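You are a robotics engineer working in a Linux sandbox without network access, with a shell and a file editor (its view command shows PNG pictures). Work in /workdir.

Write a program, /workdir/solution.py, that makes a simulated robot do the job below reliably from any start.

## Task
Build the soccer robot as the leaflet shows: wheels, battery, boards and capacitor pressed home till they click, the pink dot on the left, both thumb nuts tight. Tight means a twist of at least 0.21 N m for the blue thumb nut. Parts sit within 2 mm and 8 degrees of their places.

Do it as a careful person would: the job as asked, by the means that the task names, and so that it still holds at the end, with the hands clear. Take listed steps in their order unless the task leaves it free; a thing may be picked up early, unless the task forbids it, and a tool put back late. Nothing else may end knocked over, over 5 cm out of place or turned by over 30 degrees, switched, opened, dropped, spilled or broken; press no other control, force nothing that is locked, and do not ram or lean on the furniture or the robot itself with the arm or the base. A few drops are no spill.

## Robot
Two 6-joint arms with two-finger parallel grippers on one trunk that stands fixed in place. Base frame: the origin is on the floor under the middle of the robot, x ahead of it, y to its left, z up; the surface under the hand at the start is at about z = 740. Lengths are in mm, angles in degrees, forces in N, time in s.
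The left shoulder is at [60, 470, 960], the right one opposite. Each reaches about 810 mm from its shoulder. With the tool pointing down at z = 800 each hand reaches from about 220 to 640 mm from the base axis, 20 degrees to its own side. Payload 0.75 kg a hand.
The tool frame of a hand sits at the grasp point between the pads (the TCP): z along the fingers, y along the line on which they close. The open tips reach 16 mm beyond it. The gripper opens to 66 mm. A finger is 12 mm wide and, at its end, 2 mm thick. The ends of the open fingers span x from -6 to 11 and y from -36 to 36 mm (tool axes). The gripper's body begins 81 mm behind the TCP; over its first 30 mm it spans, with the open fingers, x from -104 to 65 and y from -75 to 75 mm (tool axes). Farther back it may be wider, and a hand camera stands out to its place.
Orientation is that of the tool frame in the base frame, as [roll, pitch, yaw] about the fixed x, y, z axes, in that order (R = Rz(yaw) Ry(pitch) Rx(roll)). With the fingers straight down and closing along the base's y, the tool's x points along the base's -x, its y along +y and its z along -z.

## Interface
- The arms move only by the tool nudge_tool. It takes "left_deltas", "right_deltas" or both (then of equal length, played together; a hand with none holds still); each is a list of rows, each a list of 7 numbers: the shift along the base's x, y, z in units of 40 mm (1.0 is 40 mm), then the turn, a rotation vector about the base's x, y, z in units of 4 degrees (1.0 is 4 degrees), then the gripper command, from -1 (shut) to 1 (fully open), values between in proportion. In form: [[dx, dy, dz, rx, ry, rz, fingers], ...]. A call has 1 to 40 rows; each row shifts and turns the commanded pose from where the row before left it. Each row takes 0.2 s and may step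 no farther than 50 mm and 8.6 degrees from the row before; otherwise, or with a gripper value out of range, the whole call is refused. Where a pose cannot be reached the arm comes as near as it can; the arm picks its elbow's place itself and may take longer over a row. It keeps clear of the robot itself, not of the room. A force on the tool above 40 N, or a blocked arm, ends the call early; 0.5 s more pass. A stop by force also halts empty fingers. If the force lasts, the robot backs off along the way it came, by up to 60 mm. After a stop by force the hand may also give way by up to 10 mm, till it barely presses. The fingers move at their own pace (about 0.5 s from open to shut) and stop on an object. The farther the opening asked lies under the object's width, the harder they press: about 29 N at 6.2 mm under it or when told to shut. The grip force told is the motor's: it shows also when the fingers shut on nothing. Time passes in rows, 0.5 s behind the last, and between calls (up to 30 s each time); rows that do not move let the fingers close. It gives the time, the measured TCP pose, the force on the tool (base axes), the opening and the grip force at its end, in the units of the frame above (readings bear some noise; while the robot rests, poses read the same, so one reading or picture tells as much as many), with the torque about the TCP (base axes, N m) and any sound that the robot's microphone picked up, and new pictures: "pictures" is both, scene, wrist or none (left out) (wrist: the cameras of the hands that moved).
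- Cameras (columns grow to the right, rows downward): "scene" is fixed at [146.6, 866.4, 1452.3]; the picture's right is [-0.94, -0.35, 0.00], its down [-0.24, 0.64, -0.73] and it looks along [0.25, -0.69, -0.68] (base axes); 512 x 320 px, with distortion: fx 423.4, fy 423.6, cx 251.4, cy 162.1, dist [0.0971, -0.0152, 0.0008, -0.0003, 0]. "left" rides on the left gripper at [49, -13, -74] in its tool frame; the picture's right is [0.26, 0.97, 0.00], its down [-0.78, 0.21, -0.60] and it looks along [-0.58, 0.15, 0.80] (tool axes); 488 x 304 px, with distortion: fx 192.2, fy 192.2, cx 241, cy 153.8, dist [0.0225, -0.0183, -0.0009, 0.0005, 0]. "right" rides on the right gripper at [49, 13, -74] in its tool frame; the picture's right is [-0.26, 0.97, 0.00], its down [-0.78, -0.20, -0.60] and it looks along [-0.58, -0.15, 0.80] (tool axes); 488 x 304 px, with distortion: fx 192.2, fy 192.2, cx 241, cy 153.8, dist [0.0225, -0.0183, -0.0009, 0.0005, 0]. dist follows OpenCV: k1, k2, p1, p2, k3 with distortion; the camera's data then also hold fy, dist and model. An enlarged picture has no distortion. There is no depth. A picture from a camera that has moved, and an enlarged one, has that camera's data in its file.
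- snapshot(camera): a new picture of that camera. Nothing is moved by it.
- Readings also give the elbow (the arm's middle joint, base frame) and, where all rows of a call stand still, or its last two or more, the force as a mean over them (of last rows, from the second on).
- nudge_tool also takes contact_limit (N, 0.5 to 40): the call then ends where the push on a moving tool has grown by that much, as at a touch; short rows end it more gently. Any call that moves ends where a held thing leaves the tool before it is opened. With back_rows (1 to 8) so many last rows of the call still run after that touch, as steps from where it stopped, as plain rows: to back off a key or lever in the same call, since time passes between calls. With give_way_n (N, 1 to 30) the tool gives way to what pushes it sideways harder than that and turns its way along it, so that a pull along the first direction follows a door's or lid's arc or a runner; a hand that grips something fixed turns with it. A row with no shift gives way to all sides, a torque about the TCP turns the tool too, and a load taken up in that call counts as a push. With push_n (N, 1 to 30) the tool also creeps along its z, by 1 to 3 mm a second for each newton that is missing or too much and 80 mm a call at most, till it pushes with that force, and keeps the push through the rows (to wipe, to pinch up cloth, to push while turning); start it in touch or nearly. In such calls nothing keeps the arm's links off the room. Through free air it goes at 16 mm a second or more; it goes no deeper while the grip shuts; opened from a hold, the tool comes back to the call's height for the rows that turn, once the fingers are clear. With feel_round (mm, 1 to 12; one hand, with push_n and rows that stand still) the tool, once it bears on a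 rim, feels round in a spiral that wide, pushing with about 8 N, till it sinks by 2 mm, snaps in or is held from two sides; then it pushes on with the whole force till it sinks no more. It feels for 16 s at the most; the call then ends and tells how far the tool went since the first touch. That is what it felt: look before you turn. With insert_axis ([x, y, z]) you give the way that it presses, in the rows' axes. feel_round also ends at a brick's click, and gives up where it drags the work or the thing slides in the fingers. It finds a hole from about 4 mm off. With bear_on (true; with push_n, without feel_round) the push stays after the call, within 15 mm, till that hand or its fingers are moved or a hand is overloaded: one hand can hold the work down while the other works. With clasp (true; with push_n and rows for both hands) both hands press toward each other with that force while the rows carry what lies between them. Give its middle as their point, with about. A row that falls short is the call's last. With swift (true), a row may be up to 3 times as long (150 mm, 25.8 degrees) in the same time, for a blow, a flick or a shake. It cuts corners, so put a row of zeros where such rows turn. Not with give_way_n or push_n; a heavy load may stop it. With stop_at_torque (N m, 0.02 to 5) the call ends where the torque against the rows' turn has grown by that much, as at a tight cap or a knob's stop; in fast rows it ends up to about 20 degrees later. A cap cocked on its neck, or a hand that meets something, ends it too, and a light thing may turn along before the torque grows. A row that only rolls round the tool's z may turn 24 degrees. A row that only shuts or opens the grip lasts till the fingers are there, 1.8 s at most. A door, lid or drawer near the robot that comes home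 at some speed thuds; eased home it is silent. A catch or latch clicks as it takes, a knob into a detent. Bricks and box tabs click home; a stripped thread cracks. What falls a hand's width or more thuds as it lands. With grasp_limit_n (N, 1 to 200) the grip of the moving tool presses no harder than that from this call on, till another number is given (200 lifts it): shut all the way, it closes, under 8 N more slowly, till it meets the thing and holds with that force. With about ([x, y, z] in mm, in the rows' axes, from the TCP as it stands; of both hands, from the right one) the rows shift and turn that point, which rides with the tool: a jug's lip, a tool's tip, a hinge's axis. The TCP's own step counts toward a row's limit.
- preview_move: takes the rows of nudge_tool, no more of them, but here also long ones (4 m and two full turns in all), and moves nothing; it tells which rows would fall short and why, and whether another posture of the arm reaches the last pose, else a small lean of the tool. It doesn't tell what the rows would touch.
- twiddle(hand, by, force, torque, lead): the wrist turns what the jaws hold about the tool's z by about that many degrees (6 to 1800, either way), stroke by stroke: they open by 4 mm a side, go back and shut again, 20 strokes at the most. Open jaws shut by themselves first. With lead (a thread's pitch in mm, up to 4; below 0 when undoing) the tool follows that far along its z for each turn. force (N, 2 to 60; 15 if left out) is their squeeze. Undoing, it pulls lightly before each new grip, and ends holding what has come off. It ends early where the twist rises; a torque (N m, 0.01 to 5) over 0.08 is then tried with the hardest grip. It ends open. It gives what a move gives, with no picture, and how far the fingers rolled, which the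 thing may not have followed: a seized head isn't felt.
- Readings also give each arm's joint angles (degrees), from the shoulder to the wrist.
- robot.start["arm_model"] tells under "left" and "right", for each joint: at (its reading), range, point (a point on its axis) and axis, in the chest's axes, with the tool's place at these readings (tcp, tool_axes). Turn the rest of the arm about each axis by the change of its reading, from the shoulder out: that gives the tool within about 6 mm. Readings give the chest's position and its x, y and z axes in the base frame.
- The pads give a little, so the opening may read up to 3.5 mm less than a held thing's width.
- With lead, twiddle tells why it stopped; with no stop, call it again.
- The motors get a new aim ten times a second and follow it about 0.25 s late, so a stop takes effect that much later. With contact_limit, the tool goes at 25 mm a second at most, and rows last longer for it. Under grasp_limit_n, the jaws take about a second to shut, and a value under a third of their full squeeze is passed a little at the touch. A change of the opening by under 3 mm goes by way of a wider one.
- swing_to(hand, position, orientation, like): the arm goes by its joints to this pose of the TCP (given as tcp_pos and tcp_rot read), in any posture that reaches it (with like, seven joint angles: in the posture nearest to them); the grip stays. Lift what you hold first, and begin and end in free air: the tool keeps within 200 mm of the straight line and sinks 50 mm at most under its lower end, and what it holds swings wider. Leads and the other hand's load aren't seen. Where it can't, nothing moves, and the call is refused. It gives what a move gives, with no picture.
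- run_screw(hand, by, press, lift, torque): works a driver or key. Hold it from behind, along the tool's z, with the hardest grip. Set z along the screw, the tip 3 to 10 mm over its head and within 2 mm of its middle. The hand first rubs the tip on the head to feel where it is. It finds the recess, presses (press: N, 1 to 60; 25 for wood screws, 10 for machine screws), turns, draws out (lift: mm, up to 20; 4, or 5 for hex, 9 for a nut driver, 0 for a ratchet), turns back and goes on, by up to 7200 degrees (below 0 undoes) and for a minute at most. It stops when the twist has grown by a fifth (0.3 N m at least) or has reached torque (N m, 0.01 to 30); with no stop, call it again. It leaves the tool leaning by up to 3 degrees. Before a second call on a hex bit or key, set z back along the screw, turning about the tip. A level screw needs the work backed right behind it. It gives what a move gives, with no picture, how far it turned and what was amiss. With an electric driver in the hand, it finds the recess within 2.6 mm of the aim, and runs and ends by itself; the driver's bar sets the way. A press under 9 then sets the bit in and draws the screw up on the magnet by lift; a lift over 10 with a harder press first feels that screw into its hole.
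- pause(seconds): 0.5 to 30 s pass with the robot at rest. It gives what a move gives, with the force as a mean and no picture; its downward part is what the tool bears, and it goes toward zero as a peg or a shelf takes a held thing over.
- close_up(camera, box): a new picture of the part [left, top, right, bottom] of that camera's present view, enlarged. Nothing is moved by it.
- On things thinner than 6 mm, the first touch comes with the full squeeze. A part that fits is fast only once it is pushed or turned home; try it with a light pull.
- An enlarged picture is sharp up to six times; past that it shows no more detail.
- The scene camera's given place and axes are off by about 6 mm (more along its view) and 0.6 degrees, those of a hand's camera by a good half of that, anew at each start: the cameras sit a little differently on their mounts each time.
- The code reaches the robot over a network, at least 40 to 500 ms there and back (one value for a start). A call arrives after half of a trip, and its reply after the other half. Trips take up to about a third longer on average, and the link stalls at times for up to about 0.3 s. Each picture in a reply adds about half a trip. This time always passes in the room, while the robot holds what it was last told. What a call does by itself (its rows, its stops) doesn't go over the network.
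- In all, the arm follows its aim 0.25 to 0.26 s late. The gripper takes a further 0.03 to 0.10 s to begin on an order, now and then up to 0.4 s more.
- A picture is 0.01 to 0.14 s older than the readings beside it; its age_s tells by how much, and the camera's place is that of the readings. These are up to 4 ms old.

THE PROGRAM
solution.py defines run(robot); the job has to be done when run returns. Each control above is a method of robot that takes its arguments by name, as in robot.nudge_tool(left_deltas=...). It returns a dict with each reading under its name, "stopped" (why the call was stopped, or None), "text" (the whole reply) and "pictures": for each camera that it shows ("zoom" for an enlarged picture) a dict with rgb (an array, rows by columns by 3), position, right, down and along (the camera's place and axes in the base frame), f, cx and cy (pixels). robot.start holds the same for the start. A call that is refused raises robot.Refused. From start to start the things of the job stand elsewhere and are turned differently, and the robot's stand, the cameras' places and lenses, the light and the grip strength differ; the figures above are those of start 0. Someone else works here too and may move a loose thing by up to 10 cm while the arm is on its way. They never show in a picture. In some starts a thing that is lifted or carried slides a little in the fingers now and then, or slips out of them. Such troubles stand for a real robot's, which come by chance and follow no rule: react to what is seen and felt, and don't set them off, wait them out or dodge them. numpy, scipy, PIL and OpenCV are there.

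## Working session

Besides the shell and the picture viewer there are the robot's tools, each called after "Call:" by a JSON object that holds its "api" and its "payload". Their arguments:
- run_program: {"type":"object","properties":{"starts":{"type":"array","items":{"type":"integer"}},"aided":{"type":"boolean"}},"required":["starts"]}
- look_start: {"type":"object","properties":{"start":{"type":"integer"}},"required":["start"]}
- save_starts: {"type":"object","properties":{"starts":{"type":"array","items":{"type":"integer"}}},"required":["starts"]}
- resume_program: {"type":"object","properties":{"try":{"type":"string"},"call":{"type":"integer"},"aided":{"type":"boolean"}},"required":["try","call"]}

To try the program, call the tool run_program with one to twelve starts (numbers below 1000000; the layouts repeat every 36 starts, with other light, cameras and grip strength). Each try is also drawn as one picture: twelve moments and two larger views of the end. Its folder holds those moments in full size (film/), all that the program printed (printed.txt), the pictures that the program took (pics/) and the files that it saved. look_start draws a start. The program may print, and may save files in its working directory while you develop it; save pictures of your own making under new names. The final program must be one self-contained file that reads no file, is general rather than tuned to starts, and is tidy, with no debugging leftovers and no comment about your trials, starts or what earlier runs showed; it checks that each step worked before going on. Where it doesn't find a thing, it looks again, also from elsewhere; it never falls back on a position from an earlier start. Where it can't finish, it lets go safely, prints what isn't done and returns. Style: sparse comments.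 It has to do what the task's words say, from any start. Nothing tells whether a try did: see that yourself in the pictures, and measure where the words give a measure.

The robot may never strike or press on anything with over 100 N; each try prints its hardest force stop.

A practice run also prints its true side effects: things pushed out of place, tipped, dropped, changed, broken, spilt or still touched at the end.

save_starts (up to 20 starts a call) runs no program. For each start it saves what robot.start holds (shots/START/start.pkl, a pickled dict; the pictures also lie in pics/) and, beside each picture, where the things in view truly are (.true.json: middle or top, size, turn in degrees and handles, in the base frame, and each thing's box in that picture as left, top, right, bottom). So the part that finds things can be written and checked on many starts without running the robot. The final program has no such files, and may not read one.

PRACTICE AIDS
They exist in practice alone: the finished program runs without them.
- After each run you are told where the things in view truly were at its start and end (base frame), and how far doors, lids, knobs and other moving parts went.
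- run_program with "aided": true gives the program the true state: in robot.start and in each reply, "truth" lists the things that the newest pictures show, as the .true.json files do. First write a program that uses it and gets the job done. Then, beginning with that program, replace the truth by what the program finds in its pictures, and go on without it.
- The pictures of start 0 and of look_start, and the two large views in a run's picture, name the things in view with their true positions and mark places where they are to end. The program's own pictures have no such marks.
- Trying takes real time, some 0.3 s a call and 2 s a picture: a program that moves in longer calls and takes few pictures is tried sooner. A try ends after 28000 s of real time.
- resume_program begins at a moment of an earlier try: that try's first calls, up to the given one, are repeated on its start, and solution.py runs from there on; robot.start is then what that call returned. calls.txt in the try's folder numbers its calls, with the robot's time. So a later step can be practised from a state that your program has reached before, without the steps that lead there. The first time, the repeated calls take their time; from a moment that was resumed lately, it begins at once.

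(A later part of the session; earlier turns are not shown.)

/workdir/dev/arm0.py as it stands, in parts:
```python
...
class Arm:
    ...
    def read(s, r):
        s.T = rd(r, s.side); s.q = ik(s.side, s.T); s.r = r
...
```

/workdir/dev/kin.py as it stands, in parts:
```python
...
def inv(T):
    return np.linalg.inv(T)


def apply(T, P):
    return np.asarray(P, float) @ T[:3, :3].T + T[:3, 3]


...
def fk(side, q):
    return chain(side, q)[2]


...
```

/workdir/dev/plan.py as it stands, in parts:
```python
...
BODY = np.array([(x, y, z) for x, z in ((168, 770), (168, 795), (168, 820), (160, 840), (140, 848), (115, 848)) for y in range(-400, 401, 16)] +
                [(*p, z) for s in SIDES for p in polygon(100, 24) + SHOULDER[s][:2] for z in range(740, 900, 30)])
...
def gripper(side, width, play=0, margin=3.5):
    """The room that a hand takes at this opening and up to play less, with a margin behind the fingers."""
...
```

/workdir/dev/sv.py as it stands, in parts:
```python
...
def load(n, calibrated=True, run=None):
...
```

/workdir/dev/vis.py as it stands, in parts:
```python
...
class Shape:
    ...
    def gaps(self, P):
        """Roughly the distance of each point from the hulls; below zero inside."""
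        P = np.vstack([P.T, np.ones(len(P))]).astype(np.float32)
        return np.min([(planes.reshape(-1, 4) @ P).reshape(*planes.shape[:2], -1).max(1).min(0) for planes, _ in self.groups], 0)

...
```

```bash
cd /workdir; W=165 ./tl 044_start86 883 1000 "sight\|find\|news" | head -70; W=165 ./tl 044_start86 1180 1262 "sight\|find\|news"
```

```text
883 WAY motor left 3.1 True None [0.6 -0.7 0.4 -6.7 7.2 25.1]
892 anchoring [2.2 -1.4 10 -0.6 -0.6 -0.2]
896 aim [0.2 -2.4 -18.6 0.4 0.4 -1.1] [0.6 0.6 0.7 1.1 1.1 0.5]
896 watch 5 1.0 (np.float64(1.6), np.float64(0.5), array([23., 164., -95.]))
904 aim [0.7 -1.2 -15.8 -0.1 -0.1 -1. ] [0.3 0.4 0.3 1. 1. 0.4]
906 near 10.7 [0.7 -0.9 0 ] [-0.3 -0.3 0.1] [-5.5 6.1 0.5]
906 aim [1.2 -2.9 -13.7 0.4 0.4 -0.1] [0.3 0.3 0.3 0.9 0.9 0.4]
909 near 10.0 [-0.2 0.1 0 ] [0.2 0.4 -0.2] [-15.1 17.1 1.2]
910 near 6.2 [-0.4 1. 0 ] [0.4 0.5 -0.1] [-7.9 8.7 1.8]
911 down 21.7 24.2 [-0.7 1.3 0 0.4 0.5 -0.1] [-7.3 7.8 2.4] 
913 down 19.7 20.5 [0.5 0.5 0 0.2 0.2 0 ] [-9.3 10.6 0.2] 
914 down 17.2 26.9 [-1.6 1.9 0 0.7 0.5 0 ] [-1. 0.5 3.1] 
915 down 20.4 16.6 [0.8 -0.3 0 0 -0.1 -0.1] [4.2 -4.4 0.9] 
916 down 14.1 15.2 [0.8 -0.4 0 0 0.1 0.1] [-7.2 8.7 2.1] 
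918 down 11.6 19.7 [-1.1 1.3 0 0.6 0.5 0 ] [-16.2 17.6 2.2] 
919 down 11.2 14.6 [-0.9 -0.2 0 0.2 0.3 0 ] [-14.4 17. 1.5] 
920 down 8.7 4.0 [-0.7 -0.3 0 0.2 0.4 -0.3] [0.2 0.5 -0.6] 
922 down 1.5 12.4 [-2. 2.3 0 0.8 0.8 0.1] [-8. 9.6 3.6] 
926 rocked 3.0 [-0.2 0.1 0 0.3 0.3 0 ] [4.7 -4.4 3.2] 
928 down -1.0 8.9 [-0.5 1. 0 0.4 0.6 0 ] [-18.3 20.6 3. ] 
928 aim [0.1 1. 0 1.1 1.2 0.1] [0.3 0.4 0.3 1. 1. 0.5]
928 left 9.3 [-0.1 1.3 0 1.1 1.2 0.1] [-18.3 20.6 3. ] 
930 ~ stopped in row 2 (left hand): the force on the tool passed its limit at 40 N (the readings are from after the stop); the commanded pose is now the measured one
930 down 5.0 50.6 [-6. 6. 0 2.8 2.4 0 ] [-12.7 13.4 -1.3] 
930 TROUBLE the left arm was stopped: stopped in row 2 (left hand): the force on the tool passed its limit at 40 N (the readings are from after the stop); the comman
933 WAY motor left 12.0 True None [0.6 -0.7 0.3 -6.7 7. 25.4]
956 anchoring [-1.5 0.8 -12.7 0.8 0.6 0.2]
961 aim [2.2 -1.2 -24.5 0.1 0.1 -0.1] [0.6 0.7 0.7 1.1 1.1 0.4]
961 watch 6 0.9 (np.float64(1.6), np.float64(0.5), array([23., 164., -95.]))
969 aim [2.9 -1.8 -25. 0.1 0.1 0 ] [0.3 0.4 0.3 0.9 0.9 0.4]
971 ~ stopped in row 5 (left hand): the force on the tool passed its limit at 40 N (the readings are from after the stop); the commanded pose is now the measured one
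971 TROUBLE the left arm was stopped: stopped in row 5 (left hand): the force on the tool passed its limit at 40 N (the readings are from after the stop); the comman
975 WAY motor left 14.8 True None [0.6 -0.7 0.3 -6.9 7. 25.2]
987 anchoring [1.7 -1.2 10.8 -0.7 -0.5 0.1]
990 aim [1.8 -2.6 -17.3 0 0 0.1] [0.6 0.6 0.7 1.1 1.1 0.4]
990 watch 5 0.9 (np.float64(1.6), np.float64(0.5), array([23., 164., -95.]))
998 aim [2.4 -4.7 -20.6 0.7 0.7 0 ] [0.3 0.3 0.3 1. 1. 0.4]
998 TROUBLE a short step leaves the reach of the arm
1000 WAY motor left 20.5 None right [0.6 -0.7 0.3 -6.5 6.7 25.4]
1181 down 8.9 11.6 [0.2 0.1 4. -0.5 -0.5 0 ] [-5.6 5.4 -6. ] 
1183 down 7.1 11.4 [0.2 0.1 4.5 -0.8 -0.4 0 ] [-8.1 11.3 -3.4] 
1184 down 4.9 11.0 [0.2 0.1 4.9 -1.4 -0.4 0.3] [-9.7 14. -1.5] 
1189 rocked 10.2 [1.3 1. 8.3 -0.9 -0.7 0.5] [-4.1 3.4 0.3] 
1190 down 3.7 9.8 [1.2 0.9 9.5 -0.2 -0.9 1. ] [-13.7 13.8 4.9] 
1190 aim [1.5 0.9 9.1 5. 3.6 -2.1] [0.3 0.6 0.5 0.7 0.5 0.6]
1190 left 10.1 [1.2 0.8 8.3 5. 3.6 -2.1] [-13.7 13.8 4.9] 
1193 down 7.6 11.1 [1.6 1.2 6.3 -0.8 -0.6 0.2] [-4.4 4.1 -5.9] 
1194 down 5.1 10.7 [1.4 1. 5.8 -0.9 -0.4 0.4] [-9.1 11. -2.7] 
1196 down 2.6 5.7 [1.4 1. 2.5 -0.8 0.1 0.4] [-5.3 5.1 -4.6] 
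1197 down 0.1 4.9 [1.2 0.9 2.8 -1.2 0.3 0.2] [-8.3 12.6 -1.3] 
1199 down -2.4 4.0 [1.6 1.2 6.3 -0.9 -0.4 0.9] [-16.1 18.1 9.1] 
1200 down -4 2.7 [2. 1.5 8.7 -0.9 -0.5 1.3] [-16. 19.1 6.9] 
1202 down -4 2.2 [2. 1.4 8.4 -1. 0 1.7] [-6.6 12. -4.2] 
1202 aim [1.1 0.8 8.4 18. 13. -6.5] [0.3 0.5 0.4 0.6 0.5 0.5]
1202 left 4.0 [0.4 0.3 5.4 18. 13. -6.5] [-6.6 12. -4.2] 
1207 aim [13.8 -17.8 9.1 17.9 13. -6.1] [0.3 0.7 0.5 0.5 0.4 0.5]
1210 near 11.6 [0.1 0.1 0.4] [0.3 0.1 0 ] [-7.2 7. 1.5]
1210 aim [6.2 -8.8 0.4 0.2 0.1 -0.2] [0.3 0.5 0.4 0.5 0.3 0.4]
1213 near 5.6 [0 0 0.5] [-0.1 0 0.1] [-7.6 5.8 2.2]
1214 near 2.8 [0.1 0 -0.3] [0.1 0 0.2] [-7. 5.8 1.5]
1215 down 10.3 11.0 [-0.2 -0.1 -0.1 0.1 -0.1 0.3] [-7.9 6.6 1.2] 
1216 down 7.8 9.7 [0 0 1.8 -0.2 -0.3 0.4] [-8.9 9.5 1.2] 
1217 down 5.3 9.8 [0.1 0.1 4.1 -0.8 -0.6 0.3] [-11. 11.8 1.6] 
1222 rocked 9.1 [0.2 0.1 1.4 -0.5 -0.3 0.6] [-9. 10.1 -3.4] 
1223 down 4.6 7.9 [0.2 0.1 1.2 -0.6 -0.1 0.2] [-2.7 5.8 -2.6] 
1224 down 3.4 7.6 [0.4 0.3 2.3 -0.5 0.1 0.1] [3.9 -1.7 -2.9] 
1226 down 1.1 7.0 [0.5 0.4 2. -0.3 0.3 0 ] [-3.6 7. -3.3] 
1227 down -1.4 4.5 [0.8 0.6 4.6 -1. -0.5 0.4] [-12.9 12.5 1.4] 
1228 down -3.9 3.4 [0.9 0.7 6. -1.1 -0.9 0.6] [-15.8 16.1 4.1] 
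1230 down -4 3.0 [1.1 0.8 6.7 -1.2 -1.1 0.9] [-14.1 14.1 3.4] 
1230 aim [1.4 1. 6.8 17.6 12.7 -8.3] [0.3 0.4 0.3 0.5 0.4 0.4]
1230 left 5.0 [0.5 0.4 4. 17.6 12.7 -8.3] [-14.1 14.1 3.4] 
1235 aim [14.7 -16.6 5.2 17.7 12.8 -8. ] [0.3 0.4 0.3 0.4 0.4 0.4]
1238 near 11.7 [-0.2 -0.2 -0.8] [-0.1 0 -0.1] [-10.2 10 2.9]
1238 aim [6.9 -9.3 -0.6 0 0 0.1] [0.2 0.3 0.3 0.4 0.3 0.4]
1241 near 8.0 [-0.6 -0.4 -1.9] [-0.3 -0.2 0.1] [-15.4 17.1 3.5]
1243 near 4.9 [-0.9 -0.7 -2.6] [-0.4 -0.1 0 ] [-18.4 21. 7.1]
1244 aim [14.7 -13.2 1.5 -0.3 -0.3 -1.5] [0.2 0.4 0.3 0.4 0.3 0.4]
1247 near 11.8 [0.5 0.3 2.1] [0.2 0 0.1] [-10.5 8.8 0.4]
1247 aim [7.4 -8.9 1.9 -0.1 0 0 ] [0.2 0.3 0.3 0.4 0.3 0.4]
1249 near 8.3 [0.2 0.2 1.3] [-0.3 -0.3 0.2] [-18.5 19. 4. ]
1250 near 5.7 [0.1 0.1 0.2] [-0.7 -0.6 0.1] [-23.1 25.5 5.8]
1252 down 13.2 15.2 [-0.5 -0.4 -1. -0.7 -0.6 0.1] [-20.8 23.3 7.1] 
1253 down 10.7 14.4 [-0.5 -0.4 -1.4 -0.5 -0.4 0.2] [-22.2 23.2 7.4] 
1254 ~ stopped in row 3 (left hand): the force on the tool passed its limit at 40 N (the readings are from after the stop); the commanded pose is now the measured on
1254 down 8.2 14.9 [-1.1 -0.8 -2.7 -1.1 -1.1 0.6] [-6.7 7.8 6.8] 
1254 TROUBLE the left arm was stopped: stopped in row 3 (left hand): the force on the tool passed its limit at 40 N (the readings are from after the stop); the comma
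```

```bash
cd /workdir; W=165 ./tl 044_start86 1600 1750 "news" | head -90
```

```text
1600 #387 sight 0.92 [0.5 -0.2 -0.5] [0 -0.1 -0.5] sd 1.44 
1600 #388 find 0.87 [-0.7 -0.7 0.8] [0.5 0.7 0.3] sd 0.43 
1600 after [-0.7 -0.7 0.8 0.5 0.7 0.3] [0.3 0.4 0.5 0.4 0.4 0.3]
1600 SAVED 11 call 836 min 48 cpu 258 rss 507
1600 WAY battery right 0.2 True None [0 0.2 -1. 0 -4.3 23. ]
1611 #389 find 0.99 [0.6 0.1 -2. ] [0 -0.2 -0.2] sd 0.48 
1613 #390 find 0.91 [0 0 -0.4] [0 -0.2 0.1] sd 0.34 
1617 gripped battery 31.0 32 [0.5 -1.5 0.5 -0.1 0.1 0.1]
1619 #391 find 0.80 [0.1 -0.2 0.8] [-0.2 -0.6 -0.4] sd 0.66 
1619 WAY battery right 0.2 True None [0 0.2 -1. 0.1 -2.9 21.6]
1626 #392 sight 0.71 [-0.6 0.8 0.5] [0.1 0.1 0 ] sd 0.3 
1626 #393 find 0.73 [0.1 0.4 1. ] [2.1 0.5 -0.3] sd 0.77 
1626 aim [-0.5 -0.1 -21.8 -2.1 -0.5 0.4] [0.5 0.6 1. 1. 1.1 0.5]
1626 watch 5 0.9 (np.float64(1.6), np.float64(0.5), array([186., -26., -63.]))
1637 #394 sight 0.69 [-0.4 0.7 0.5] [0 0.3 0 ] sd 0.27 
1637 #395 find 0.81 [0 0 0.1] [0.3 0.2 -0.1] sd 0.74 
1637 #396 sight 0.86 [0.4 0.2 -0.3] [0.3 0 -0.1] sd 0.2 
1637 #397 find 0.72 [2.7 -1.5 1.4] [-1.2 0.6 0.5] sd 1.02 
1637 aim [-0.5 0.3 -23.4 -1.7 -1.1 0 ] [0.4 0.3 0.3 0.4 0.7 0.4]
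1640 near 15.7 [0.8 -0.8 0 ] [-0.9 0.5 0 ] [13.3 12.9 -0.5]
1640 #398 sight 0.68 [-0.3 0.8 0.3] [-0.2 0.4 0 ] sd 0.23 
1640 #399 find 0.63 [0.1 0 0.2] [-0.7 0.1 0.3] sd 0.86 
1640 #400 sight 0.83 [0.5 0.1 -0.3] [0.3 -0.1 -0.1] sd 0.2 
1640 #401 find 0.63 [-0.5 -0.5 0.8] [-0.4 1.2 -0.6] sd 1.35 
1640 aim [1.3 -0.4 -15.3 0.1 0 -0.2] [0.4 0.3 0.3 0.5 0.9 0.4]
1644 near 3.7 [1.3 0.4 0 ] [-0.4 0.1 0.2] [9.6 9.4 -2.7]
1645 near 1.8 [-1.2 0.2 0 ] [-0.7 0.7 0.2] [13.9 16.2 -1.7]
1646 down 10.3 11.8 [0.3 -0.6 0 -0.8 0.5 0.1] [9.6 8.7 -2.1] 
1647 down 7.8 12.1 [0.2 -2. 0 -0.9 0.9 -0.1] [12.8 13.1 -0.8] 
1648 down 5.6 10.8 [0.7 -2.7 0 -1.5 0.8 0 ] [10.6 13.8 -0.6] 
1650 down 4.3 10.7 [0.3 -2.6 0 -1.8 1.2 0.3] [13.3 15.4 -0.1] 
1651 down 2.2 11.2 [-0.7 -2.9 0 -0.8 0.3 0 ] [-13.6 -14.4 5.1] 
1656 rocked 10.7 [-0.9 -3.8 0 -1.1 0.3 0.4] [0.4 1.8 6.4] 
1657 down 2.2 10.7 [-0.6 -3.7 0 -1. 0.2 0.4] [-8. -7.2 6.2] 
1657 #402 sight 0.75 [-0.1 1.6 0.4] [-0.2 -0.5 0 ] sd 0.15 
1657 #403 find 0.65 [0 0.1 -0.2] [0.9 0 0 ] sd 1.11 
1657 #404 sight 0.81 [0.3 0.6 0 ] [0.3 -0.4 -0.1] sd 0.21 
1657 #405 find 0.74 [1.5 0.3 -0.1] [-0.7 0.1 -0.7] sd 0.94 
1657 aim [-0.7 -3.5 0 -1.4 -0.6 0.4] [0.3 0.3 0.3 0.5 0.8 0.4]
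1657 left 10.3 [-0.5 -3.8 0 -1.4 -0.6 0.4] [-8. -7.2 6.2] 
1659 down 7.8 10.3 [0.2 -2.5 0 -0.6 -0.2 0.4] [-4.8 -5. 5.7] 
1661 down 5.8 10.1 [0 -2.5 0 -0.6 0.1 0.1] [8.2 8.6 10 ] 
1665 rocked 5.8 [0.4 -1.3 0 -0.3 0 0.2] [11. 11.7 9.2] 
1666 down 3.3 5.8 [0.3 -1.5 0 -0.4 0 0.2] [0.2 3.1 9.7] 
1668 down 1.3 5.8 [0.1 -1.4 0 -0.3 0 0.1] [-4.1 -3.2 7.5] 
1669 down -0.7 5.8 [0 -1.4 0 -0.3 0.1 0.1] [-2.5 -2.4 10.3] 
1669 #406 sight 0.74 [-0.3 1.7 0.3] [-0.2 -0.6 -0.2] sd 0.15 
1669 #407 find 0.67 [0.1 -0.5 -0.4] [8.4 0.1 0.6] sd 1.43 
1669 #408 sight 0.84 [0.4 0.4 -0.4] [0.3 -0.5 -0.2] sd 0.2 
1669 #409 find 0.79 [1.8 0.4 -0.5] [0.1 1.2 -0.7] sd 1.21 
1669 aim [-0.1 -1. 0 -9. -0.9 -0.6] [0.4 0.3 0.3 0.5 1.2 0.4]
1669 left 5.3 [0.1 -3. 0 -9. -0.9 -0.6] [-2.5 -2.4 10.3] 
1672 #410 sight 0.71 [0 1.4 0.1] [-0.2 0 0 ] sd 0.26 
1672 #411 find 0.77 [0.1 -0.7 -0.1] [-0.1 -0.1 0.1] sd 0.8 
1672 #412 sight 0.85 [1. 0.4 -0.5] [0.2 0 -0.1] sd 0.2 
1672 #413 find 0.80 [2. 0.7 1. ] [0.8 0.4 0.2] sd 1.12 
1672 aim [-1.4 -0.9 -19.8 -9.4 -0.6 -0.3] [0.4 0.3 0.3 0.5 0.7 0.4]
1672 TROUBLE a short step leaves the reach of the arm
1681 WAY battery right 9.3 False None [0 0 -1. -0.4 -0.8 20.5]
1697 #414 find 0.71 [0.2 0.6 -1.6] [0.4 0.9 -0.3] sd 0.68 
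1700 down 8.4 6.9 [0.1 -0.1 0 0.2 0 0.3] [-5.7 -15.6 2. ] 
1702 down 4.4 3.1 [0.6 -0.9 0 -0.1 -0.2 0.3] [-0.8 0.6 2.4] 
1703 down 0.6 0.4 [0.3 -0.2 0 0.1 -0.1 0.3] [-0.8 -0.2 5.8] 
1704 down -2.1 0.3 [0.1 -0.5 0 0 -0.1 0.3] [-2. -1.4 8.1] 
1705 down -4 0.3 [-0.1 -0.7 0 -0.1 0 0.3] [-1.1 -2.6 9.8] 
1711 WAY battery left 0.3 True None [0 -0.3 -0.9 0 5.4 22.1]
1727 #415 find 0.95 [1.1 0.2 -2.5] [-0.1 -0.1 -0.4] sd 0.47 
1729 #416 find 0.91 [-0.1 -0.1 -0.4] [0 0 0.1] sd 0.33 
1730 ~ left hand out of reach, approached as far as the arm can: row 2 (row 2: the arm would meet the robot's body; short by 6.0 mm and 0.0 degrees)
1730 TROUBLE the left arm was stopped: out of reach
1736 WAY battery left 1.5 True None [0 -0.3 -0.9 0 -0.2 24.2]
1743 #417 find 0.92 [-0.4 1.9 -0.8] [0.1 0.2 0 ] sd 0.32 
1745 #418 find 0.91 [-0.2 0 0.4] [0.1 0 -0.1] sd 0.22 
1746 ~ left hand out of reach, approached as far as the arm can: row 2 (row 2: the arm would meet the robot's body; short by 4.0 mm and 0.0 degrees)
1746.2 ENOUGH TROUBLE the left arm was stopped: out of reach
```

```bash
cd /workdir; cat dev/x2.py; ./py dev/x2.py 044_start86 892 931 left; ./py dev/x2.py 044_start86 1640 1672 right;  ./py dev/x2.py 044_start86 1727 1746 left; cat dev/kin.py
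```

```text
exec(open('/workdir/dev/sv.py').read())
np.set_printoptions(precision=2, suppress=True, linewidth=200)
run, t0, t1, side = sys.argv[1], float(sys.argv[2]), float(sys.argv[3]), sys.argv[4]
f = open(f'/workdir/runs/{run}/joints.pkl', 'rb')
while True:
    try: d = pickle.load(f)
    except EOFError: break
    if t0 <= d['t'] <= t1 and d['side'] == side:
        print('%.0f' % d['t'], 'F' if d['free'] else '-', 'want', d['path'][-1][:5] - d['start'][:5], 'err', (d['path'][-1] - d['q'])[:5], 'lead2,3', (d['commands'][-1] - d['q'])[1:3], 'band2', d['band'][:, 1], 'band3', d['band'][:, 2], d['force'].round(0))
        q = d['q']
print(q)
892 F want [-38.13  43.6  -91.39 -38.64  22.98] err [ 0.09 -0.35 -1.02 -0.06  0.57] lead2,3 [-0.97 -1.21] band2 [-3.28 -0.6 ] band3 [-0.22  0.57] [-8.  9. -2.]
894 F want [ 0.1  -0.17 -0.84 -0.    0.09] err [ 0.02 -0.22  0.46 -0.09 -0.35] lead2,3 [-3.31 -0.33] band2 [-3.09 -0.44] band3 [-0.79  0.01] [-1.  1. -6.]
896 F want [ 0.02  0.17  1.78 -0.22 -2.05] err [-0.04 -0.48  0.57 -0.04 -0.49] lead2,3 [-1.18  0.91] band2 [-3.26 -0.61] band3 [-0.44  0.35] [ 4. -4.  2.]
906 F want [ 0.11  0.94 -1.09 -0.42  0.19] err [-0.02 -0.17  0.18  0.   -0.39] lead2,3 [-1.09  0.21] band2 [-3.56 -0.93] band3 [0.04 0.84] [-6.  6.  0.]
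909 F want [-0.08  3.53 -5.71  0.17  2.66] err [ 0.06  1.17 -1.67 -0.15  0.93] lead2,3 [-0.08 -1.04] band2 [-3.81 -1.17] band3 [0.45 1.26] [-15.  17.   1.]
910 F want [ 0.06  1.23 -1.12 -0.19  0.33] err [ 0.07  1.07 -1.59 -0.04  1.15] lead2,3 [-0.   -1.28] band2 [-3.66 -1.01] band3 [0.19 1.  ] [-8.  9.  2.]
911 - want [ 0.08  0.76 -1.2  -0.05  1.07] err [ 0.07  0.71 -1.1  -0.06  1.02] lead2,3 [-0.35 -0.82] band2 [-3.66 -1.02] band3 [0.2  1.01] [-7.  8.  2.]
913 - want [ 0.07  0.79 -0.88 -0.08  0.73] err [ 0.07  0.84 -1.62  0.06  1.09] lead2,3 [-0.2  -1.36] band2 [-3.63 -0.99] band3 [0.15 0.96] [-9. 11.  0.]
914 - want [ 0.07  0.95 -1.36  0.03  0.73] err [-0.02  0.82 -0.01  0.09  0.04] lead2,3 [-0.22  0.23] band2 [-3.68 -1.04] band3 [0.24 1.05] [-1.  0.  3.]
915 - want [-0.02  0.68 -0.35  0.13  0.51] err [ 0.03  0.26 -1.25  0.08  0.92] lead2,3 [-0.79 -0.98] band2 [-3.65 -1.01] band3 [0.18 0.99] [ 4. -4.  1.]
916 - want [ 0.03  0.55 -0.62  0.01  0.02] err [ 0.04  0.87 -1.55  0.02  0.77] lead2,3 [-0.16 -1.33] band2 [-3.62 -0.98] band3 [0.12 0.93] [-7.  9.  2.]
918 - want [ 0.04  1.   -1.34 -0.01  0.43] err [-0.01  0.99 -0.63  0.08  0.36] lead2,3 [-0.03 -0.43] band2 [-3.64 -1.  ] band3 [0.16 0.97] [-16.  18.   2.]
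919 - want [-0.01  1.01 -0.6   0.08  0.3 ] err [-0.04  0.86 -1.17 -0.04  0.7 ] lead2,3 [-0.16 -0.97] band2 [-3.62 -0.98] band3 [0.13 0.93] [-14.  17.   2.]
920 - want [-0.04  1.01 -0.98 -0.07  0.37] err [ 0.01  0.6  -2.2  -0.06  2.03] lead2,3 [-0.41 -2.01] band2 [-3.59 -0.94] band3 [0.06 0.87] [ 0.  0. -1.]
922 - want [ 0.01  1.05 -1.73 -0.13  1.13] err [ 0.01  1.27 -0.76  0.06  0.59] lead2,3 [ 0.28 -0.6 ] band2 [-3.62 -0.97] band3 [0.11 0.92] [-8. 10.  4.]
926 - want [ 0.01  1.27 -0.76  0.06  0.59] err [-0.02  0.92 -1.66  0.13  1.14] lead2,3 [-0.08 -0.7 ] band2 [-3.59 -0.95] band3 [0.06 0.87] [ 5. -4.  3.]
928 - want [-0.02  1.09 -1.53  0.11  0.84] err [ 0.08  1.58 -1.44 -0.13  0.57] lead2,3 [ 0.59 -1.29] band2 [-3.59 -0.95] band3 [0.07 0.87] [-18.  21.   3.]
930 - want [ 0.09  4.07 -7.75  0.3   5.24] err [-0.05  5.35 -3.02  0.18  1.33] lead2,3 [ 4.02 -2.2 ] band2 [-3.78 -1.13] band3 [0.42 1.23] [-13.  13.  -1.]
[-47.95  66.38  23.22 -10.49  65.06  -4.57]
1640 F want [ 0.76 -0.06  2.15 -2.07 -2.4 ] err [-0.03  0.53 -0.38 -0.24  0.18] lead2,3 [-2.51 -0.12] band2 [-3.03 -0.59] band3 [-0.48  0.25] [13. 13. -0.]
1644 F want [-0.12 -0.06  1.95  0.1  -2.37] err [ 0.01  0.2  -0.86 -0.22  0.62] lead2,3 [-2.8  -0.71] band2 [-2.98 -0.55] band3 [-0.6   0.14] [10.  9. -3.]
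1645 F want [-0.01 -0.06  0.35 -0.19 -0.75] err [ 0.06 -0.   -0.18  0.01  0.33] lead2,3 [-2.97 -0.1 ] band2 [-2.97 -0.53] band3 [-0.66  0.07] [14. 16. -2.]
1646 - want [ 0.1  -0.06  0.57  0.02 -0.47] err [ 0.01 -0.1   0.44 -0.19 -0.36] lead2,3 [-3.06  0.49] band2 [-2.97 -0.52] band3 [-0.67  0.06] [10.  9. -2.]
1647 - want [ 0.01 -0.06  0.86 -0.18 -0.9 ] err [-0.15 -0.03  0.81  0.03 -0.55] lead2,3 [-2.98  0.86] band2 [-2.97 -0.53] band3 [-0.67  0.06] [13. 13. -1.]
1648 - want [-0.15 -0.06  1.33  0.05 -1.16] err [-0.06  0.25  0.42 -0.48 -0.19] lead2,3 [-2.71  0.46] band2 [-2.96 -0.52] band3 [-0.68  0.05] [11. 14. -1.]
1650 - want [-0.06 -0.06  1.27 -0.46 -1.02] err [-0.06  0.47  0.16 -0.37  0.07] lead2,3 [-2.47  0.19] band2 [-2.95 -0.51] band3 [-0.69  0.04] [13. 15. -0.]
1651 - want [-0.09  2.57 -3.63 -0.41  3.21] err [-0.02  0.64  0.4  -0.32 -0.24] lead2,3 [ 0.11 -0.26] band2 [-2.99 -0.54] band3 [-0.65  0.08] [-14. -14.   5.]
1656 - want [-0.02  0.64  0.4  -0.32 -0.24] err [-0.01  0.65  0.23 -0.49  0.17] lead2,3 [ 0.12 -0.08] band2 [-2.99 -0.54] band3 [-0.65  0.08] [0. 2. 6.]
1657 - want [-0.01  0.65  0.23 -0.49  0.17] err [-0.02  0.55  0.43 -0.49 -0.08] lead2,3 [0.02 0.5 ] band2 [-2.99 -0.54] band3 [-0.65  0.08] [-8. -7.  6.]
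1659 - want [ 0.3   0.06  0.2  -1.47  0.51] err [-0.01  0.24 -0.06 -0.48  0.37] lead2,3 [-0.3   0.02] band2 [-2.99 -0.54] band3 [-0.65  0.08] [-5. -5.  6.]
1661 - want [-0.01  0.13  0.55 -0.47 -0.29] err [-0.03  0.22  0.32 -0.37 -0.05] lead2,3 [-0.31  0.39] band2 [-2.98 -0.54] band3 [-0.65  0.08] [ 8.  9. 10.]
1665 - want [-0.03  0.22  0.32 -0.37 -0.05] err [-0.04  0.03 -0.08 -0.23  0.27] lead2,3 [-0.5  -0.11] band2 [-2.98 -0.53] band3 [-0.66  0.07] [11. 12.  9.]
1666 - want [-0.04  0.18  0.11 -0.22 -0.07] err [-0.01  0.22  0.02 -0.3   0.05] lead2,3 [-0.31  0.09] band2 [-2.98 -0.53] band3 [-0.66  0.07] [ 0.  3. 10.]
1668 - want [-0.01  0.34  0.17 -0.29 -0.21] err [-0.02  0.2   0.45 -0.23 -0.44] lead2,3 [-0.33  0.52] band2 [-2.98 -0.53] band3 [-0.66  0.07] [-4. -3.  8.]
1669 - want [-0.02  0.32  0.59 -0.22 -0.7 ] err [-0.03  0.38  0.48 -0.14 -0.58] lead2,3 [-0.14  0.54] band2 [-2.98 -0.53] band3 [-0.66  0.07] [-2. -2. 10.]
[ 47.87  56.47  43.     3.9   73.4  136.54]
1729 F want [ 0.43  0.96  4.34  0.38 -5.43] err [-0.13  0.08 -0.02  0.3  -0.13] lead2,3 [-0.16 -0.16] band2 [-2.58 -0.25] band3 [-0.89 -0.14] [ 1. -3.  3.]
1730 F want [ 0.19  1.22  2.4   0.46 -3.62] err [ 0.11  0.91  1.21  0.36 -2.12] lead2,3 [0.7  1.06] band2 [-2.55 -0.22] band3 [-0.89 -0.14] [ 1. -2.  3.]
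1734 - want [-0.48 -1.25 -4.64 -0.29  5.89] err [-0.09 -0.08  0.55  0.03  0.05] lead2,3 [-2.68 -0.33] band2 [-2.6  -0.24] band3 [-0.88 -0.13] [-0.  1. -6.]
1736 - want [-0.14 -1.91 -2.4  -0.09  4.29] err [-0.03 -0.1   0.69  0.05 -0.07] lead2,3 [-2.71 -0.18] band2 [-2.62 -0.25] band3 [-0.87 -0.12] [-0.  2. -4.]
1743 F want [ 0.07  0.7   5.58  0.51 -4.84] err [-0.07 -0.07 -0.21  0.03  0.02] lead2,3 [-0.45 -0.2 ] band2 [-2.72 -0.38] band3 [-0.74  0.01] [ 0. -2.  2.]
1745 F want [ 0.42  0.76  4.06  0.17 -4.97] err [ 0.01  0.03  0.19 -0.06 -0.25] lead2,3 [-0.3  0.1] band2 [-2.64 -0.32] band3 [-0.83 -0.09] [ 1. -2.  3.]
[ -68.62   46.82   73.78    7.16   75.64 -161.67]
import itertools
from collections import namedtuple
from contextlib import suppress
from copy import copy
from functools import lru_cache

import numpy as np
import cv2
from scipy.spatial import ConvexHull, cKDTree
from scipy.spatial.transform import Rotation as Rot

X, Y, Z = np.eye(3)
DOWN = np.diag([-1., 1., -1.])


class Trouble(Exception):
    """A step did not go as planned."""


def unit(v):
    v = np.asarray(v, float)
    return v / np.maximum(np.linalg.norm(v, axis=-1, keepdims=True), 1e-9)


def turn(vec):
    """Rotation matrix of a rotation vector in degrees."""
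    return cv2.Rodrigues(np.radians(np.asarray(vec, float)))[0]


def rotvec(R):
    return Rot.from_matrix(R[..., :3, :3]).as_rotvec(degrees=True)


def pose(p=(0, 0, 0), R=None):
    T = np.eye(4)
    T[:3, 3] = p
    if R is not None:
        T[:3, :3] = R
    return T


def spin(axis, deg, p=(0, 0, 0)):
    return pose(p, turn(np.asarray(axis) * deg))


def inv(T):
    return np.linalg.inv(T)


def apply(T, P):
    return np.asarray(P, float) @ T[:3, :3].T + T[:3, 3]


SHOULDER = {'left': np.array([60, 470, 960.]), 'right': np.array([60, -470, 960.])}
SIGNS = {'left': np.array([-1, 1, 1, -1, 1, -1.]), 'right': np.ones(6)}
UPPER, FORE, HAND = np.array([60, 0, 300.]), 300., 199.8
AXES = np.array([Z, Y, Y, Z, Y, Z])
LINKS = np.array([0 * Z, UPPER, FORE * Z, 0 * Z, 0 * Z, HAND * Z])


def chain(side, q):
    """Joint origins, joint axes and tool pose for the six joint angles."""
    R, p, points, axes = np.eye(3), SHOULDER[side], [], []
    for a, axis, link in zip(q, AXES, LINKS):
        points.append(p)
        axes.append(R @ axis)
        R = R @ turn(axis * a)
        p = p + R @ link
    return np.array(points), np.array(axes), pose(p, R)


def fk(side, q):
    return chain(side, q)[2]


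def jacobian(side, q):
    """Tool shift (mm) and turn (degrees) for one degree of each joint."""
    points, axes, T = chain(side, q)
    return np.vstack([np.radians(np.cross(axes, T[:3, 3] - points)).T, axes.T])


def ik(side, T):
    """Joint angles for one tool pose or a stack of them; NaN where out of reach."""
    w = T[..., :3, 3] - HAND * T[..., :3, 2] - SHOULDER[side]
    upper, crook = np.linalg.norm(UPPER), np.arctan2(UPPER[0], UPPER[2])
    head = np.arctan2(w[..., 1], w[..., 0])
    c = ((w ** 2).sum(-1) - upper ** 2 - FORE ** 2) / (2 * upper * FORE)
    bend = np.arccos(np.where(np.abs(c) <= 1, c, np.nan))
    lift = np.arctan2(np.hypot(w[..., 0], w[..., 1]), w[..., 2]) - np.arctan2(FORE * np.sin(bend), upper + FORE * c)
    ch, sh, cp, sp = np.cos(head), np.sin(head), np.cos(lift + bend), np.sin(lift + bend)
    fore = np.stack([np.stack([ch * cp, sh * cp, -sp], -1), np.stack([-sh, ch, 0 * ch], -1),
                     np.stack([ch * sp, sh * sp, cp], -1)], -2)
    M = fore @ T[..., :3, :3]
    return np.degrees(np.stack([head, lift - crook, bend + crook, np.arctan2(M[..., 1, 2], M[..., 0, 2]),
                                np.arccos(np.clip(M[..., 2, 2], -1, 1)), np.arctan2(M[..., 2, 1], -M[..., 2, 0])], -1))
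```

```bash
cd /workdir; grep -ah "robot's body\|would meet" runs/0[234]*/log.txt | cut -c1-200 | sort | uniq -c | sort -rn | head; cat > dev/x4.py <<'EOF'
exec(open('/workdir/dev/sv.py').read())
np.set_printoptions(precision=2, suppress=True, linewidth=200)
rows = []
for run in sorted(glob.glob('/workdir/runs/04[34]_start*/joints.pkl')):
    f = open(run, 'rb')
    while True:
        try: d = pickle.load(f)
        except Exception: break
        q = d['path'][-1]
        if d['free'] and len(d['path']) <= 5 and d['held']:
            e = fk(d['side'], q)[:3, 3] - fk(d['side'], d['q'])[:3, 3]
            rows.append((q[2], q[1], np.linalg.norm(e)))
        T = fk(d['side'], q)
        if T[0, 3] < 300 and T[2, 3] < 900:
            g = gripper(d['side'], 46)
            p = apply(inv(T), BODY); c = g.gaps(p).min()
            if c < 14: print(run[14:25], int(d['t']), d['side'], T[:3, 3], T[:3, 0], T[:3, 2], 'gap %.1f' % c, BODY[g.gaps(p).argmin()], 'err %.1f' % np.linalg.norm(fk(d['side'], d['q'])[:3, 3] - T[:3, 3]))
rows = np.array(rows)
for a, b in ((15, 25), (25, 28), (28, 31), (31, 35), (35, 40), (40, 50), (50, 70), (70, 150)):
    k = (rows[:, 0] >= a) & (rows[:, 0] < b)
    if k.any(): print(a, b, k.sum(), np.percentile(rows[k, 2], (50, 80, 95)))
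EOF
./py dev/x4.py
```

```text
      1 613   ~ left hand out of reach, approached as far as the arm can: row 33 (row 33: the arm would meet the robot's body; short by 15.0 mm and 2.0 degrees)
      1 1746   ~ left hand out of reach, approached as far as the arm can: row 2 (row 2: the arm would meet the robot's body; short by 4.0 mm and 0.0 degrees)
      1 1730   ~ left hand out of reach, approached as far as the arm can: row 2 (row 2: the arm would meet the robot's body; short by 6.0 mm and 0.0 degrees)
044_start79 396 left [283.1  140.9  799.83] [-0.54 -0.4  -0.74] [ 0.57  0.47 -0.67] gap 10.6 [160. 144. 840.] err 2.1
044_start80 218 left [266.21 -15.94 769.1 ] [0.49 0.86 0.16] [ 0.11  0.12 -0.99] gap 13.0 [168.   0. 820.] err 2.4
044_start80 219 left [266.19 -15.94 764.77] [0.49 0.85 0.16] [ 0.11  0.12 -0.99] gap 11.7 [ 168. -112.  820.] err 2.8
044_start80 220 left [266.18 -15.93 759.92] [0.49 0.85 0.16] [ 0.11  0.12 -0.99] gap 7.7 [ 168. -112.  820.] err 1.1
044_start80 221 left [266.17 -15.93 756.49] [0.49 0.85 0.16] [ 0.11  0.12 -0.99] gap 7.2 [ 168. -112.  820.] err 2.5
044_start80 222 left [266.16 -15.93 754.28] [0.49 0.85 0.16] [ 0.11  0.12 -0.99] gap 6.9 [ 168. -112.  820.] err 4.2
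044_start80 225 left [264.66 -21.02 787.89] [0.49 0.86 0.16] [ 0.12  0.12 -0.99] gap 13.5 [160. -16. 840.] err 1.0
044_start80 773 left [274.29  51.13 794.51] [0.22 0.72 0.65] [ 0.25  0.6  -0.76] gap 9.0 [168.  16. 820.] err 4.5
044_start80 775 left [281.45  69.   772.96] [0.23 0.72 0.65] [ 0.25  0.6  -0.76] gap 8.6 [168.  16. 820.] err 2.1
044_start80 776 left [285.91  82.11 756.17] [0.23 0.72 0.65] [ 0.25  0.6  -0.76] gap 12.8 [168.  32. 820.] err 1.6
044_start84 926 left [253.17  78.04 768.63] [-0.09  0.95  0.29] [-0.05  0.29 -0.96] gap 12.6 [168.  32. 820.] err 1.8
044_start84 927 left [253.18  78.04 767.12] [-0.09  0.95  0.29] [-0.05  0.29 -0.96] gap 12.3 [168.  48. 820.] err 0.5
044_start84 928 left [253.19  78.03 764.61] [-0.09  0.95  0.29] [-0.05  0.29 -0.96] gap 11.1 [168.  48. 820.] err 0.6
044_start84 929 left [253.21  78.03 761.61] [-0.09  0.95  0.29] [-0.05  0.29 -0.96] gap 11.2 [168.  48. 820.] err 1.1
044_start84 930 left [253.23  78.02 758.67] [-0.09  0.95  0.29] [-0.05  0.29 -0.96] gap 9.6 [168.  64. 820.] err 1.0
044_start84 932 left [253.24  78.02 756.17] [-0.09  0.95  0.29] [-0.05  0.29 -0.96] gap 9.7 [168.  64. 820.] err 3.1
044_start84 933 left [253.25  78.01 754.69] [-0.09  0.95  0.29] [-0.05  0.29 -0.96] gap 9.5 [168.  80. 820.] err 4.4
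044_start86 1728 left [251.13  40.6  776.26] [-0.01  0.95  0.3 ] [ 0.01  0.3  -0.95] gap 11.9 [168.   0. 820.] err 0.8
044_start86 1730 left [251.25  48.05 755.17] [-0.01  0.95  0.3 ] [ 0.01  0.3  -0.95] gap 4.2 [168.  48. 820.] err 14.1
044_start86 1744 left [250.94  48.03 777.14] [ 0.01 -0.95 -0.3 ] [ 0.01  0.3  -0.95] gap 10.8 [168.   0. 820.] err 1.2
044_start86 1746 left [250.82  55.6  756.82] [ 0.01 -0.95 -0.3 ] [ 0.01  0.3  -0.95] gap 3.9 [168.  48. 820.] err 12.8
044_start91 379 left [ 288.1  -122.16  868.98] [-0.43  0.02 -0.9 ] [ 0.9  -0.07 -0.43] gap 12.5 [ 160. -144.  840.] err 1.6
15 25 17 [ 3.8  18.93 46.6 ]
25 28 3 [1.64 2.2  2.48]
28 31 11 [1.05 2.28 4.06]
31 35 41 [2.32 4.86 6.02]
35 40 80 [2.13 4.01 5.82]
40 50 511 [2.17 3.75 5.65]
50 70 458 [1.78 2.72 4.22]
70 150 278 [ 1.31  2.21 21.1 ]
```

```bash
cd /workdir; ./sm 044_start77 70 | tail -22; grep -a "keyed\|studied" runs/044_start77/log.txt; W=165 ./tl 044_start77 1660 1760 "news\|sight" | head -70
```

```text
1013:wheL-hand(16.7) 1039:wheL-hand(16.4) 1067:wheR-hand(8.3) 1094:wheL(3.1) [ok 12 643]
1143:decR-hand(8.1) 1164:decR-hand(5.5) 1192:decL(0.7) [ok 11 742]
1285:batR-park(11.3) 1326:batL(0.5) 1347:batL(0.5) [ok 10 807]
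   1441 studied capacitor 4 0.51 0.57 [ 0.7 2.3 -2.5 -0.3 0.1 2.9]
1441:capR-hand(7.2) 1462:capR-hand(7.8) 1500:capL(0.1) 
   1549 TROUBLE a short step leaves the reach of the arm
1558:capL-park(9.3) 1581:capL(0.0) 
   1586 TROUBLE the capacitor is not where it was
   1601 refound capacitor 2 (array([391. , 260.4, 751.4]), np.float64(0.72), array([-1., -0., 0.]))
   1640 studied capacitor 4 0.63 0.63 [ 0.5 -0.3 -1.3 0.4 0.2 0.1]
1640:capL(6.1) 1666:capL(1.0) 
   1843 TROUBLE the capacitor does not go in
1844:capL(6.3) 
   2035 TROUBLE the capacitor does not go in
2036:capL(11.8) 
   2098 TROUBLE a short step leaves the reach of the arm
2100:capL-park(24.9) 2129:capL(0.0) 2146:capL(0.0) 
   2360 TROUBLE the capacitor does not go in
2361:capL(5.0) 
   2552 TROUBLE the capacitor does not go in
2553:capL(10.4) 
   2773.0 ENOUGH TROUBLE the left arm was stopped: out of reach
1441 studied capacitor 4 0.51 0.57 [ 0.7  2.3 -2.5 -0.3  0.1  2.9]
1441 keyed 120 -2.2 -28.6
1640 studied capacitor 4 0.63 0.63 [ 0.5 -0.3 -1.3  0.4  0.2  0.1]
1640 keyed 315 85.3 1.1
1664 gripped capacitor 20.5 22 [1. 1.6 0.7 0.5 -0.1 -0.2]
1666 #394 find 0.84 [0.1 0.3 -0.2] [0.8 0.3 0.2] sd 4.64 
1666 WAY capacitor left 1.0 True None [0.5 0.5 -0.7 -5.8 -6.1 25.8]
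1677 #396 find 0.84 [0.2 0.3 0.3] [0.6 -0.9 -0.1] sd 5.08 
1677 aim [-0.6 3.4 -23.1 0.2 1.1 0.8] [0.8 0.7 1.5 1.1 1.5 7.2]
1677 watch 2 1.9 (np.float64(2.5), np.float64(1.1), array([4., 285., -94.]))
1686 #398 find 0.69 [0.1 0.2 0.1] [0.5 -0.4 0 ] sd 5.09 
1686 #400 find 0.86 [0.2 0.5 -2.9] [1.2 0.6 -6.3] sd 4.97 
1686 aim [-1. 3.1 -20.6 0 0.6 5.5] [0.4 0.7 0.5 1.3 1. 3.8]
1688 near 8.9 [0.9 0.5 0 ] [0.1 0.1 0.6] [-11.5 14.2 -0.7]
1688 #402 find 0.86 [1.1 1.6 0.1] [3.8 -3. 0.4] sd 9.73 
1688 #404 find 0.72 [-1.4 0 0.1] [-0.9 1.5 -2.6] sd 3.41 
1688 aim [0.9 -1.2 -10.3 -3. 1.1 2.8] [0.4 0.7 0.5 1.5 1.1 4.4]
1690 near 2.4 [1.4 -0.1 0 ] [-0.1 -0.1 0.1] [-10.2 13.7 1.5]
1692 #406 find 0.80 [0 0.1 0.3] [0.5 -0.3 0 ] sd 5.1 
1692 #408 find 0.89 [-0.2 0.4 0.3] [0 0.4 -1.2] sd 2.94 
1692 aim [1.4 0.6 -16.7 -0.2 -0.1 1.2] [0.4 0.7 0.5 1.4 1. 3.4]
1694 near 9.0 [0.9 0.1 0 ] [0.6 0.3 0.7] [12.7 -17.7 -3.2]
1694 #410 find 0.91 [0.1 0.1 0.2] [0.4 -0.2 0 ] sd 5.1 
1694 #412 find 0.87 [-0.1 0.2 0 ] [0.1 0.4 -0.2] sd 3.08 
1694 aim [1.2 -0.2 -8.9 0.3 0.5 1. ] [0.4 0.6 0.5 1.3 1. 3.5]
1696 near 6.2 [0.5 0.5 0 ] [1. 0.8 0.8] [8.7 -10.8 -3.3]
1697 near -0.6 [1.3 -0.9 0 ] [-0.2 -0.2 0.1] [-11.3 15.3 1.5]
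1698 down 5.9 7.9 [0.1 0.3 0 0 0.2 0.1] [-12.6 14.3 4.3] 
1699 down 3.4 7.6 [-1.5 0.5 0 0.1 0.6 0.2] [3.8 -8.6 9.3] 
1704 rocked 8.6 [-3.4 0.6 0 -0.1 0.8 0.1] [-10.6 11.5 8.4] 
1705 down 4.1 8.4 [-3.6 0.5 0 -0.2 1. 0.2] [2.3 -2.2 9.4] 
1705 #414 find 0.85 [0 0 0.] [0 0 0.] sd 5.1 
1705 #416 find 1.00 [-0.7 0 0.1] [0.6 -0.4 1.8] sd 3.95 
1705 aim [-4. 0.3 0 -0.2 0 -0.9] [0.4 0.6 0.5 1.4 1. 4.1]
1705 left 9.0 [-4. 0.2 0 -0.2 0 -0.9] [2.3 -2.2 9.4] 
1707 down 6.5 8.6 [-2.5 -1.3 0 -1.4 0.3 -0.7] [-8.7 12. 6.4] 
1709 down 4.1 8.2 [-2.8 -1.3 0 -1.7 0.8 -0.6] [8.4 -12.2 12.6] 
1713 rocked 9.6 [-1. 0.9 0 0.4 0.6 0.2] [-1.8 1. -3.6] 
1714 down 5.1 8.4 [-0.8 0.7 0 0.9 0.9 0.3] [12.7 -15.6 -1.4] 
1716 down 3.9 8.4 [-1. 0.6 0 0.9 0.9 0.7] [10.6 -14.4 0.5] 
1717 down 1.9 8.3 [-1.1 0.7 0 1.5 1.2 0.7] [11.1 -14.4 0.1] 
1718 down -0.2 8.0 [-2.4 1.1 0 0.3 1. 0.2] [-11.9 11.6 11. ] 
1718 #418 find 0.82 [0 0 0.] [0 0 0.] sd 5.1 
1718 #420 find 0.84 [0 0.1 0.1] [0 0.2 -0.3] sd 3.23 
1718 aim [-2.2 1.5 0 0.3 0.8 0.3] [0.4 0.6 0.6 1.3 1. 3.5]
1718 left 8.5 [-2.5 1.7 0 0.3 0.8 0.3] [-11.9 11.6 11. ] 
1721 #422 find 0.84 [0.2 0.2 -0.2] [0.5 -0.3 0.1] sd 5.09 
1721 #424 find 0.77 [-0.9 0 0.2] [0 0.1 2.5] sd 3.24 
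1721 aim [-2.7 2.6 -21.2 0.2 1.2 3. ] [0.4 0.6 0.5 1.2 1. 3.7]
1724 near 8.3 [0.4 -0.8 0 ] [-0.3 -0.1 0.1] [-12.7 14.9 0.9]
1724 #426 find 0.81 [0 -0.1 0 ] [-0.2 0.2 0 ] sd 5.1 
1724 #428 find 0.91 [0.2 0.2 -0.2] [1.4 -0.7 0 ] sd 3.5 
1724 aim [0.1 -0.7 -7.8 -0.6 0.3 -0.3] [0.4 0.7 0.5 1.5 1. 3.8]
1726 near 2.1 [-0.7 0.3 0 ] [-0.1 -0.2 0.2] [4.4 -5.5 1.6]
1727 down 8.6 7.9 [-0.3 -0.7 0 -0.6 0.4 0.1] [-10.5 15.5 3.5] 
1728 down 5.4 7.6 [-1.2 -0.4 0 -0.4 0.7 0.3] [6.7 -10.6 11.5] 
1729 down 3.1 7.6 [-1.6 -0.2 0 -0.3 0.9 0.2] [5.3 -8.6 9.5] 
1734 rocked 7.9 [-2.8 0.7 0 0 0.8 0 ] [-4.3 6.2 6.2] 
1735 down 3.4 7.9 [-3. 0.6 0 -0.1 0.9 0.1] [0.5 -1.2 9.4] 
1735 #430 find 0.81 [-0.1 -0.1 0 ] [-0.4 0.2 0 ] sd 5.1 
1735 #432 find 0.95 [-0.2 0 -0.2] [0.5 -0.2 1. ] sd 3.27 
1735 aim [-2.3 0.2 0 0.4 -0.2 -0.5] [0.4 0.6 0.5 1.5 1. 3.6]
1735 left 8.3 [-2.2 0.4 0 0.4 -0.2 -0.5] [0.5 -1.2 9.4] 
1737 down 5.8 8.4 [-2.3 -0.2 0 -0.6 0.9 0.1] [-2.5 3.7 7.7] 
1738 down 3.9 8.3 [-2.5 -0.5 0 -0.7 1.2 0.5] [9.8 -13.1 10.5] 
1740 down 1.8 8.3 [-2.3 -0.9 0 -0.2 1.1 0.2] [-9.6 11. 7.1] 
1741 down -0.2 8.3 [-3.2 -0.6 0 -0.3 1.2 -0.3] [-0.3 -0.5 11.4] 
1746 rocked 8.7 [-3.9 -1.1 0 -0.4 1.3 0.1] [-5.2 5.3 9.2] 
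1748 down 0.2 9.0 [-4.7 -0.5 0 -0.3 1.3 0.3] [-0.7 -0.2 10.1] 
1748 #434 find 0.63 [-0.2 -0.3 0.2] [-0.5 0.3 0 ] sd 5.09 
1748 #436 find 1.00 [0.1 0 -0.2] [0 0.1 0.3] sd 4.25 
1748 aim [-4.2 -0.1 -0.1 0.2 1. 0.2] [0.4 0.7 0.5 1.7 1.1 4.2]
1748 left 9.1 [-4.6 0 0 0.2 1. 0.2] [-0.7 -0.2 10.1] 
1751 #438 find 0.90 [0.4 0.6 -0.1] [1.3 -0.9 0.1] sd 5.07 
```

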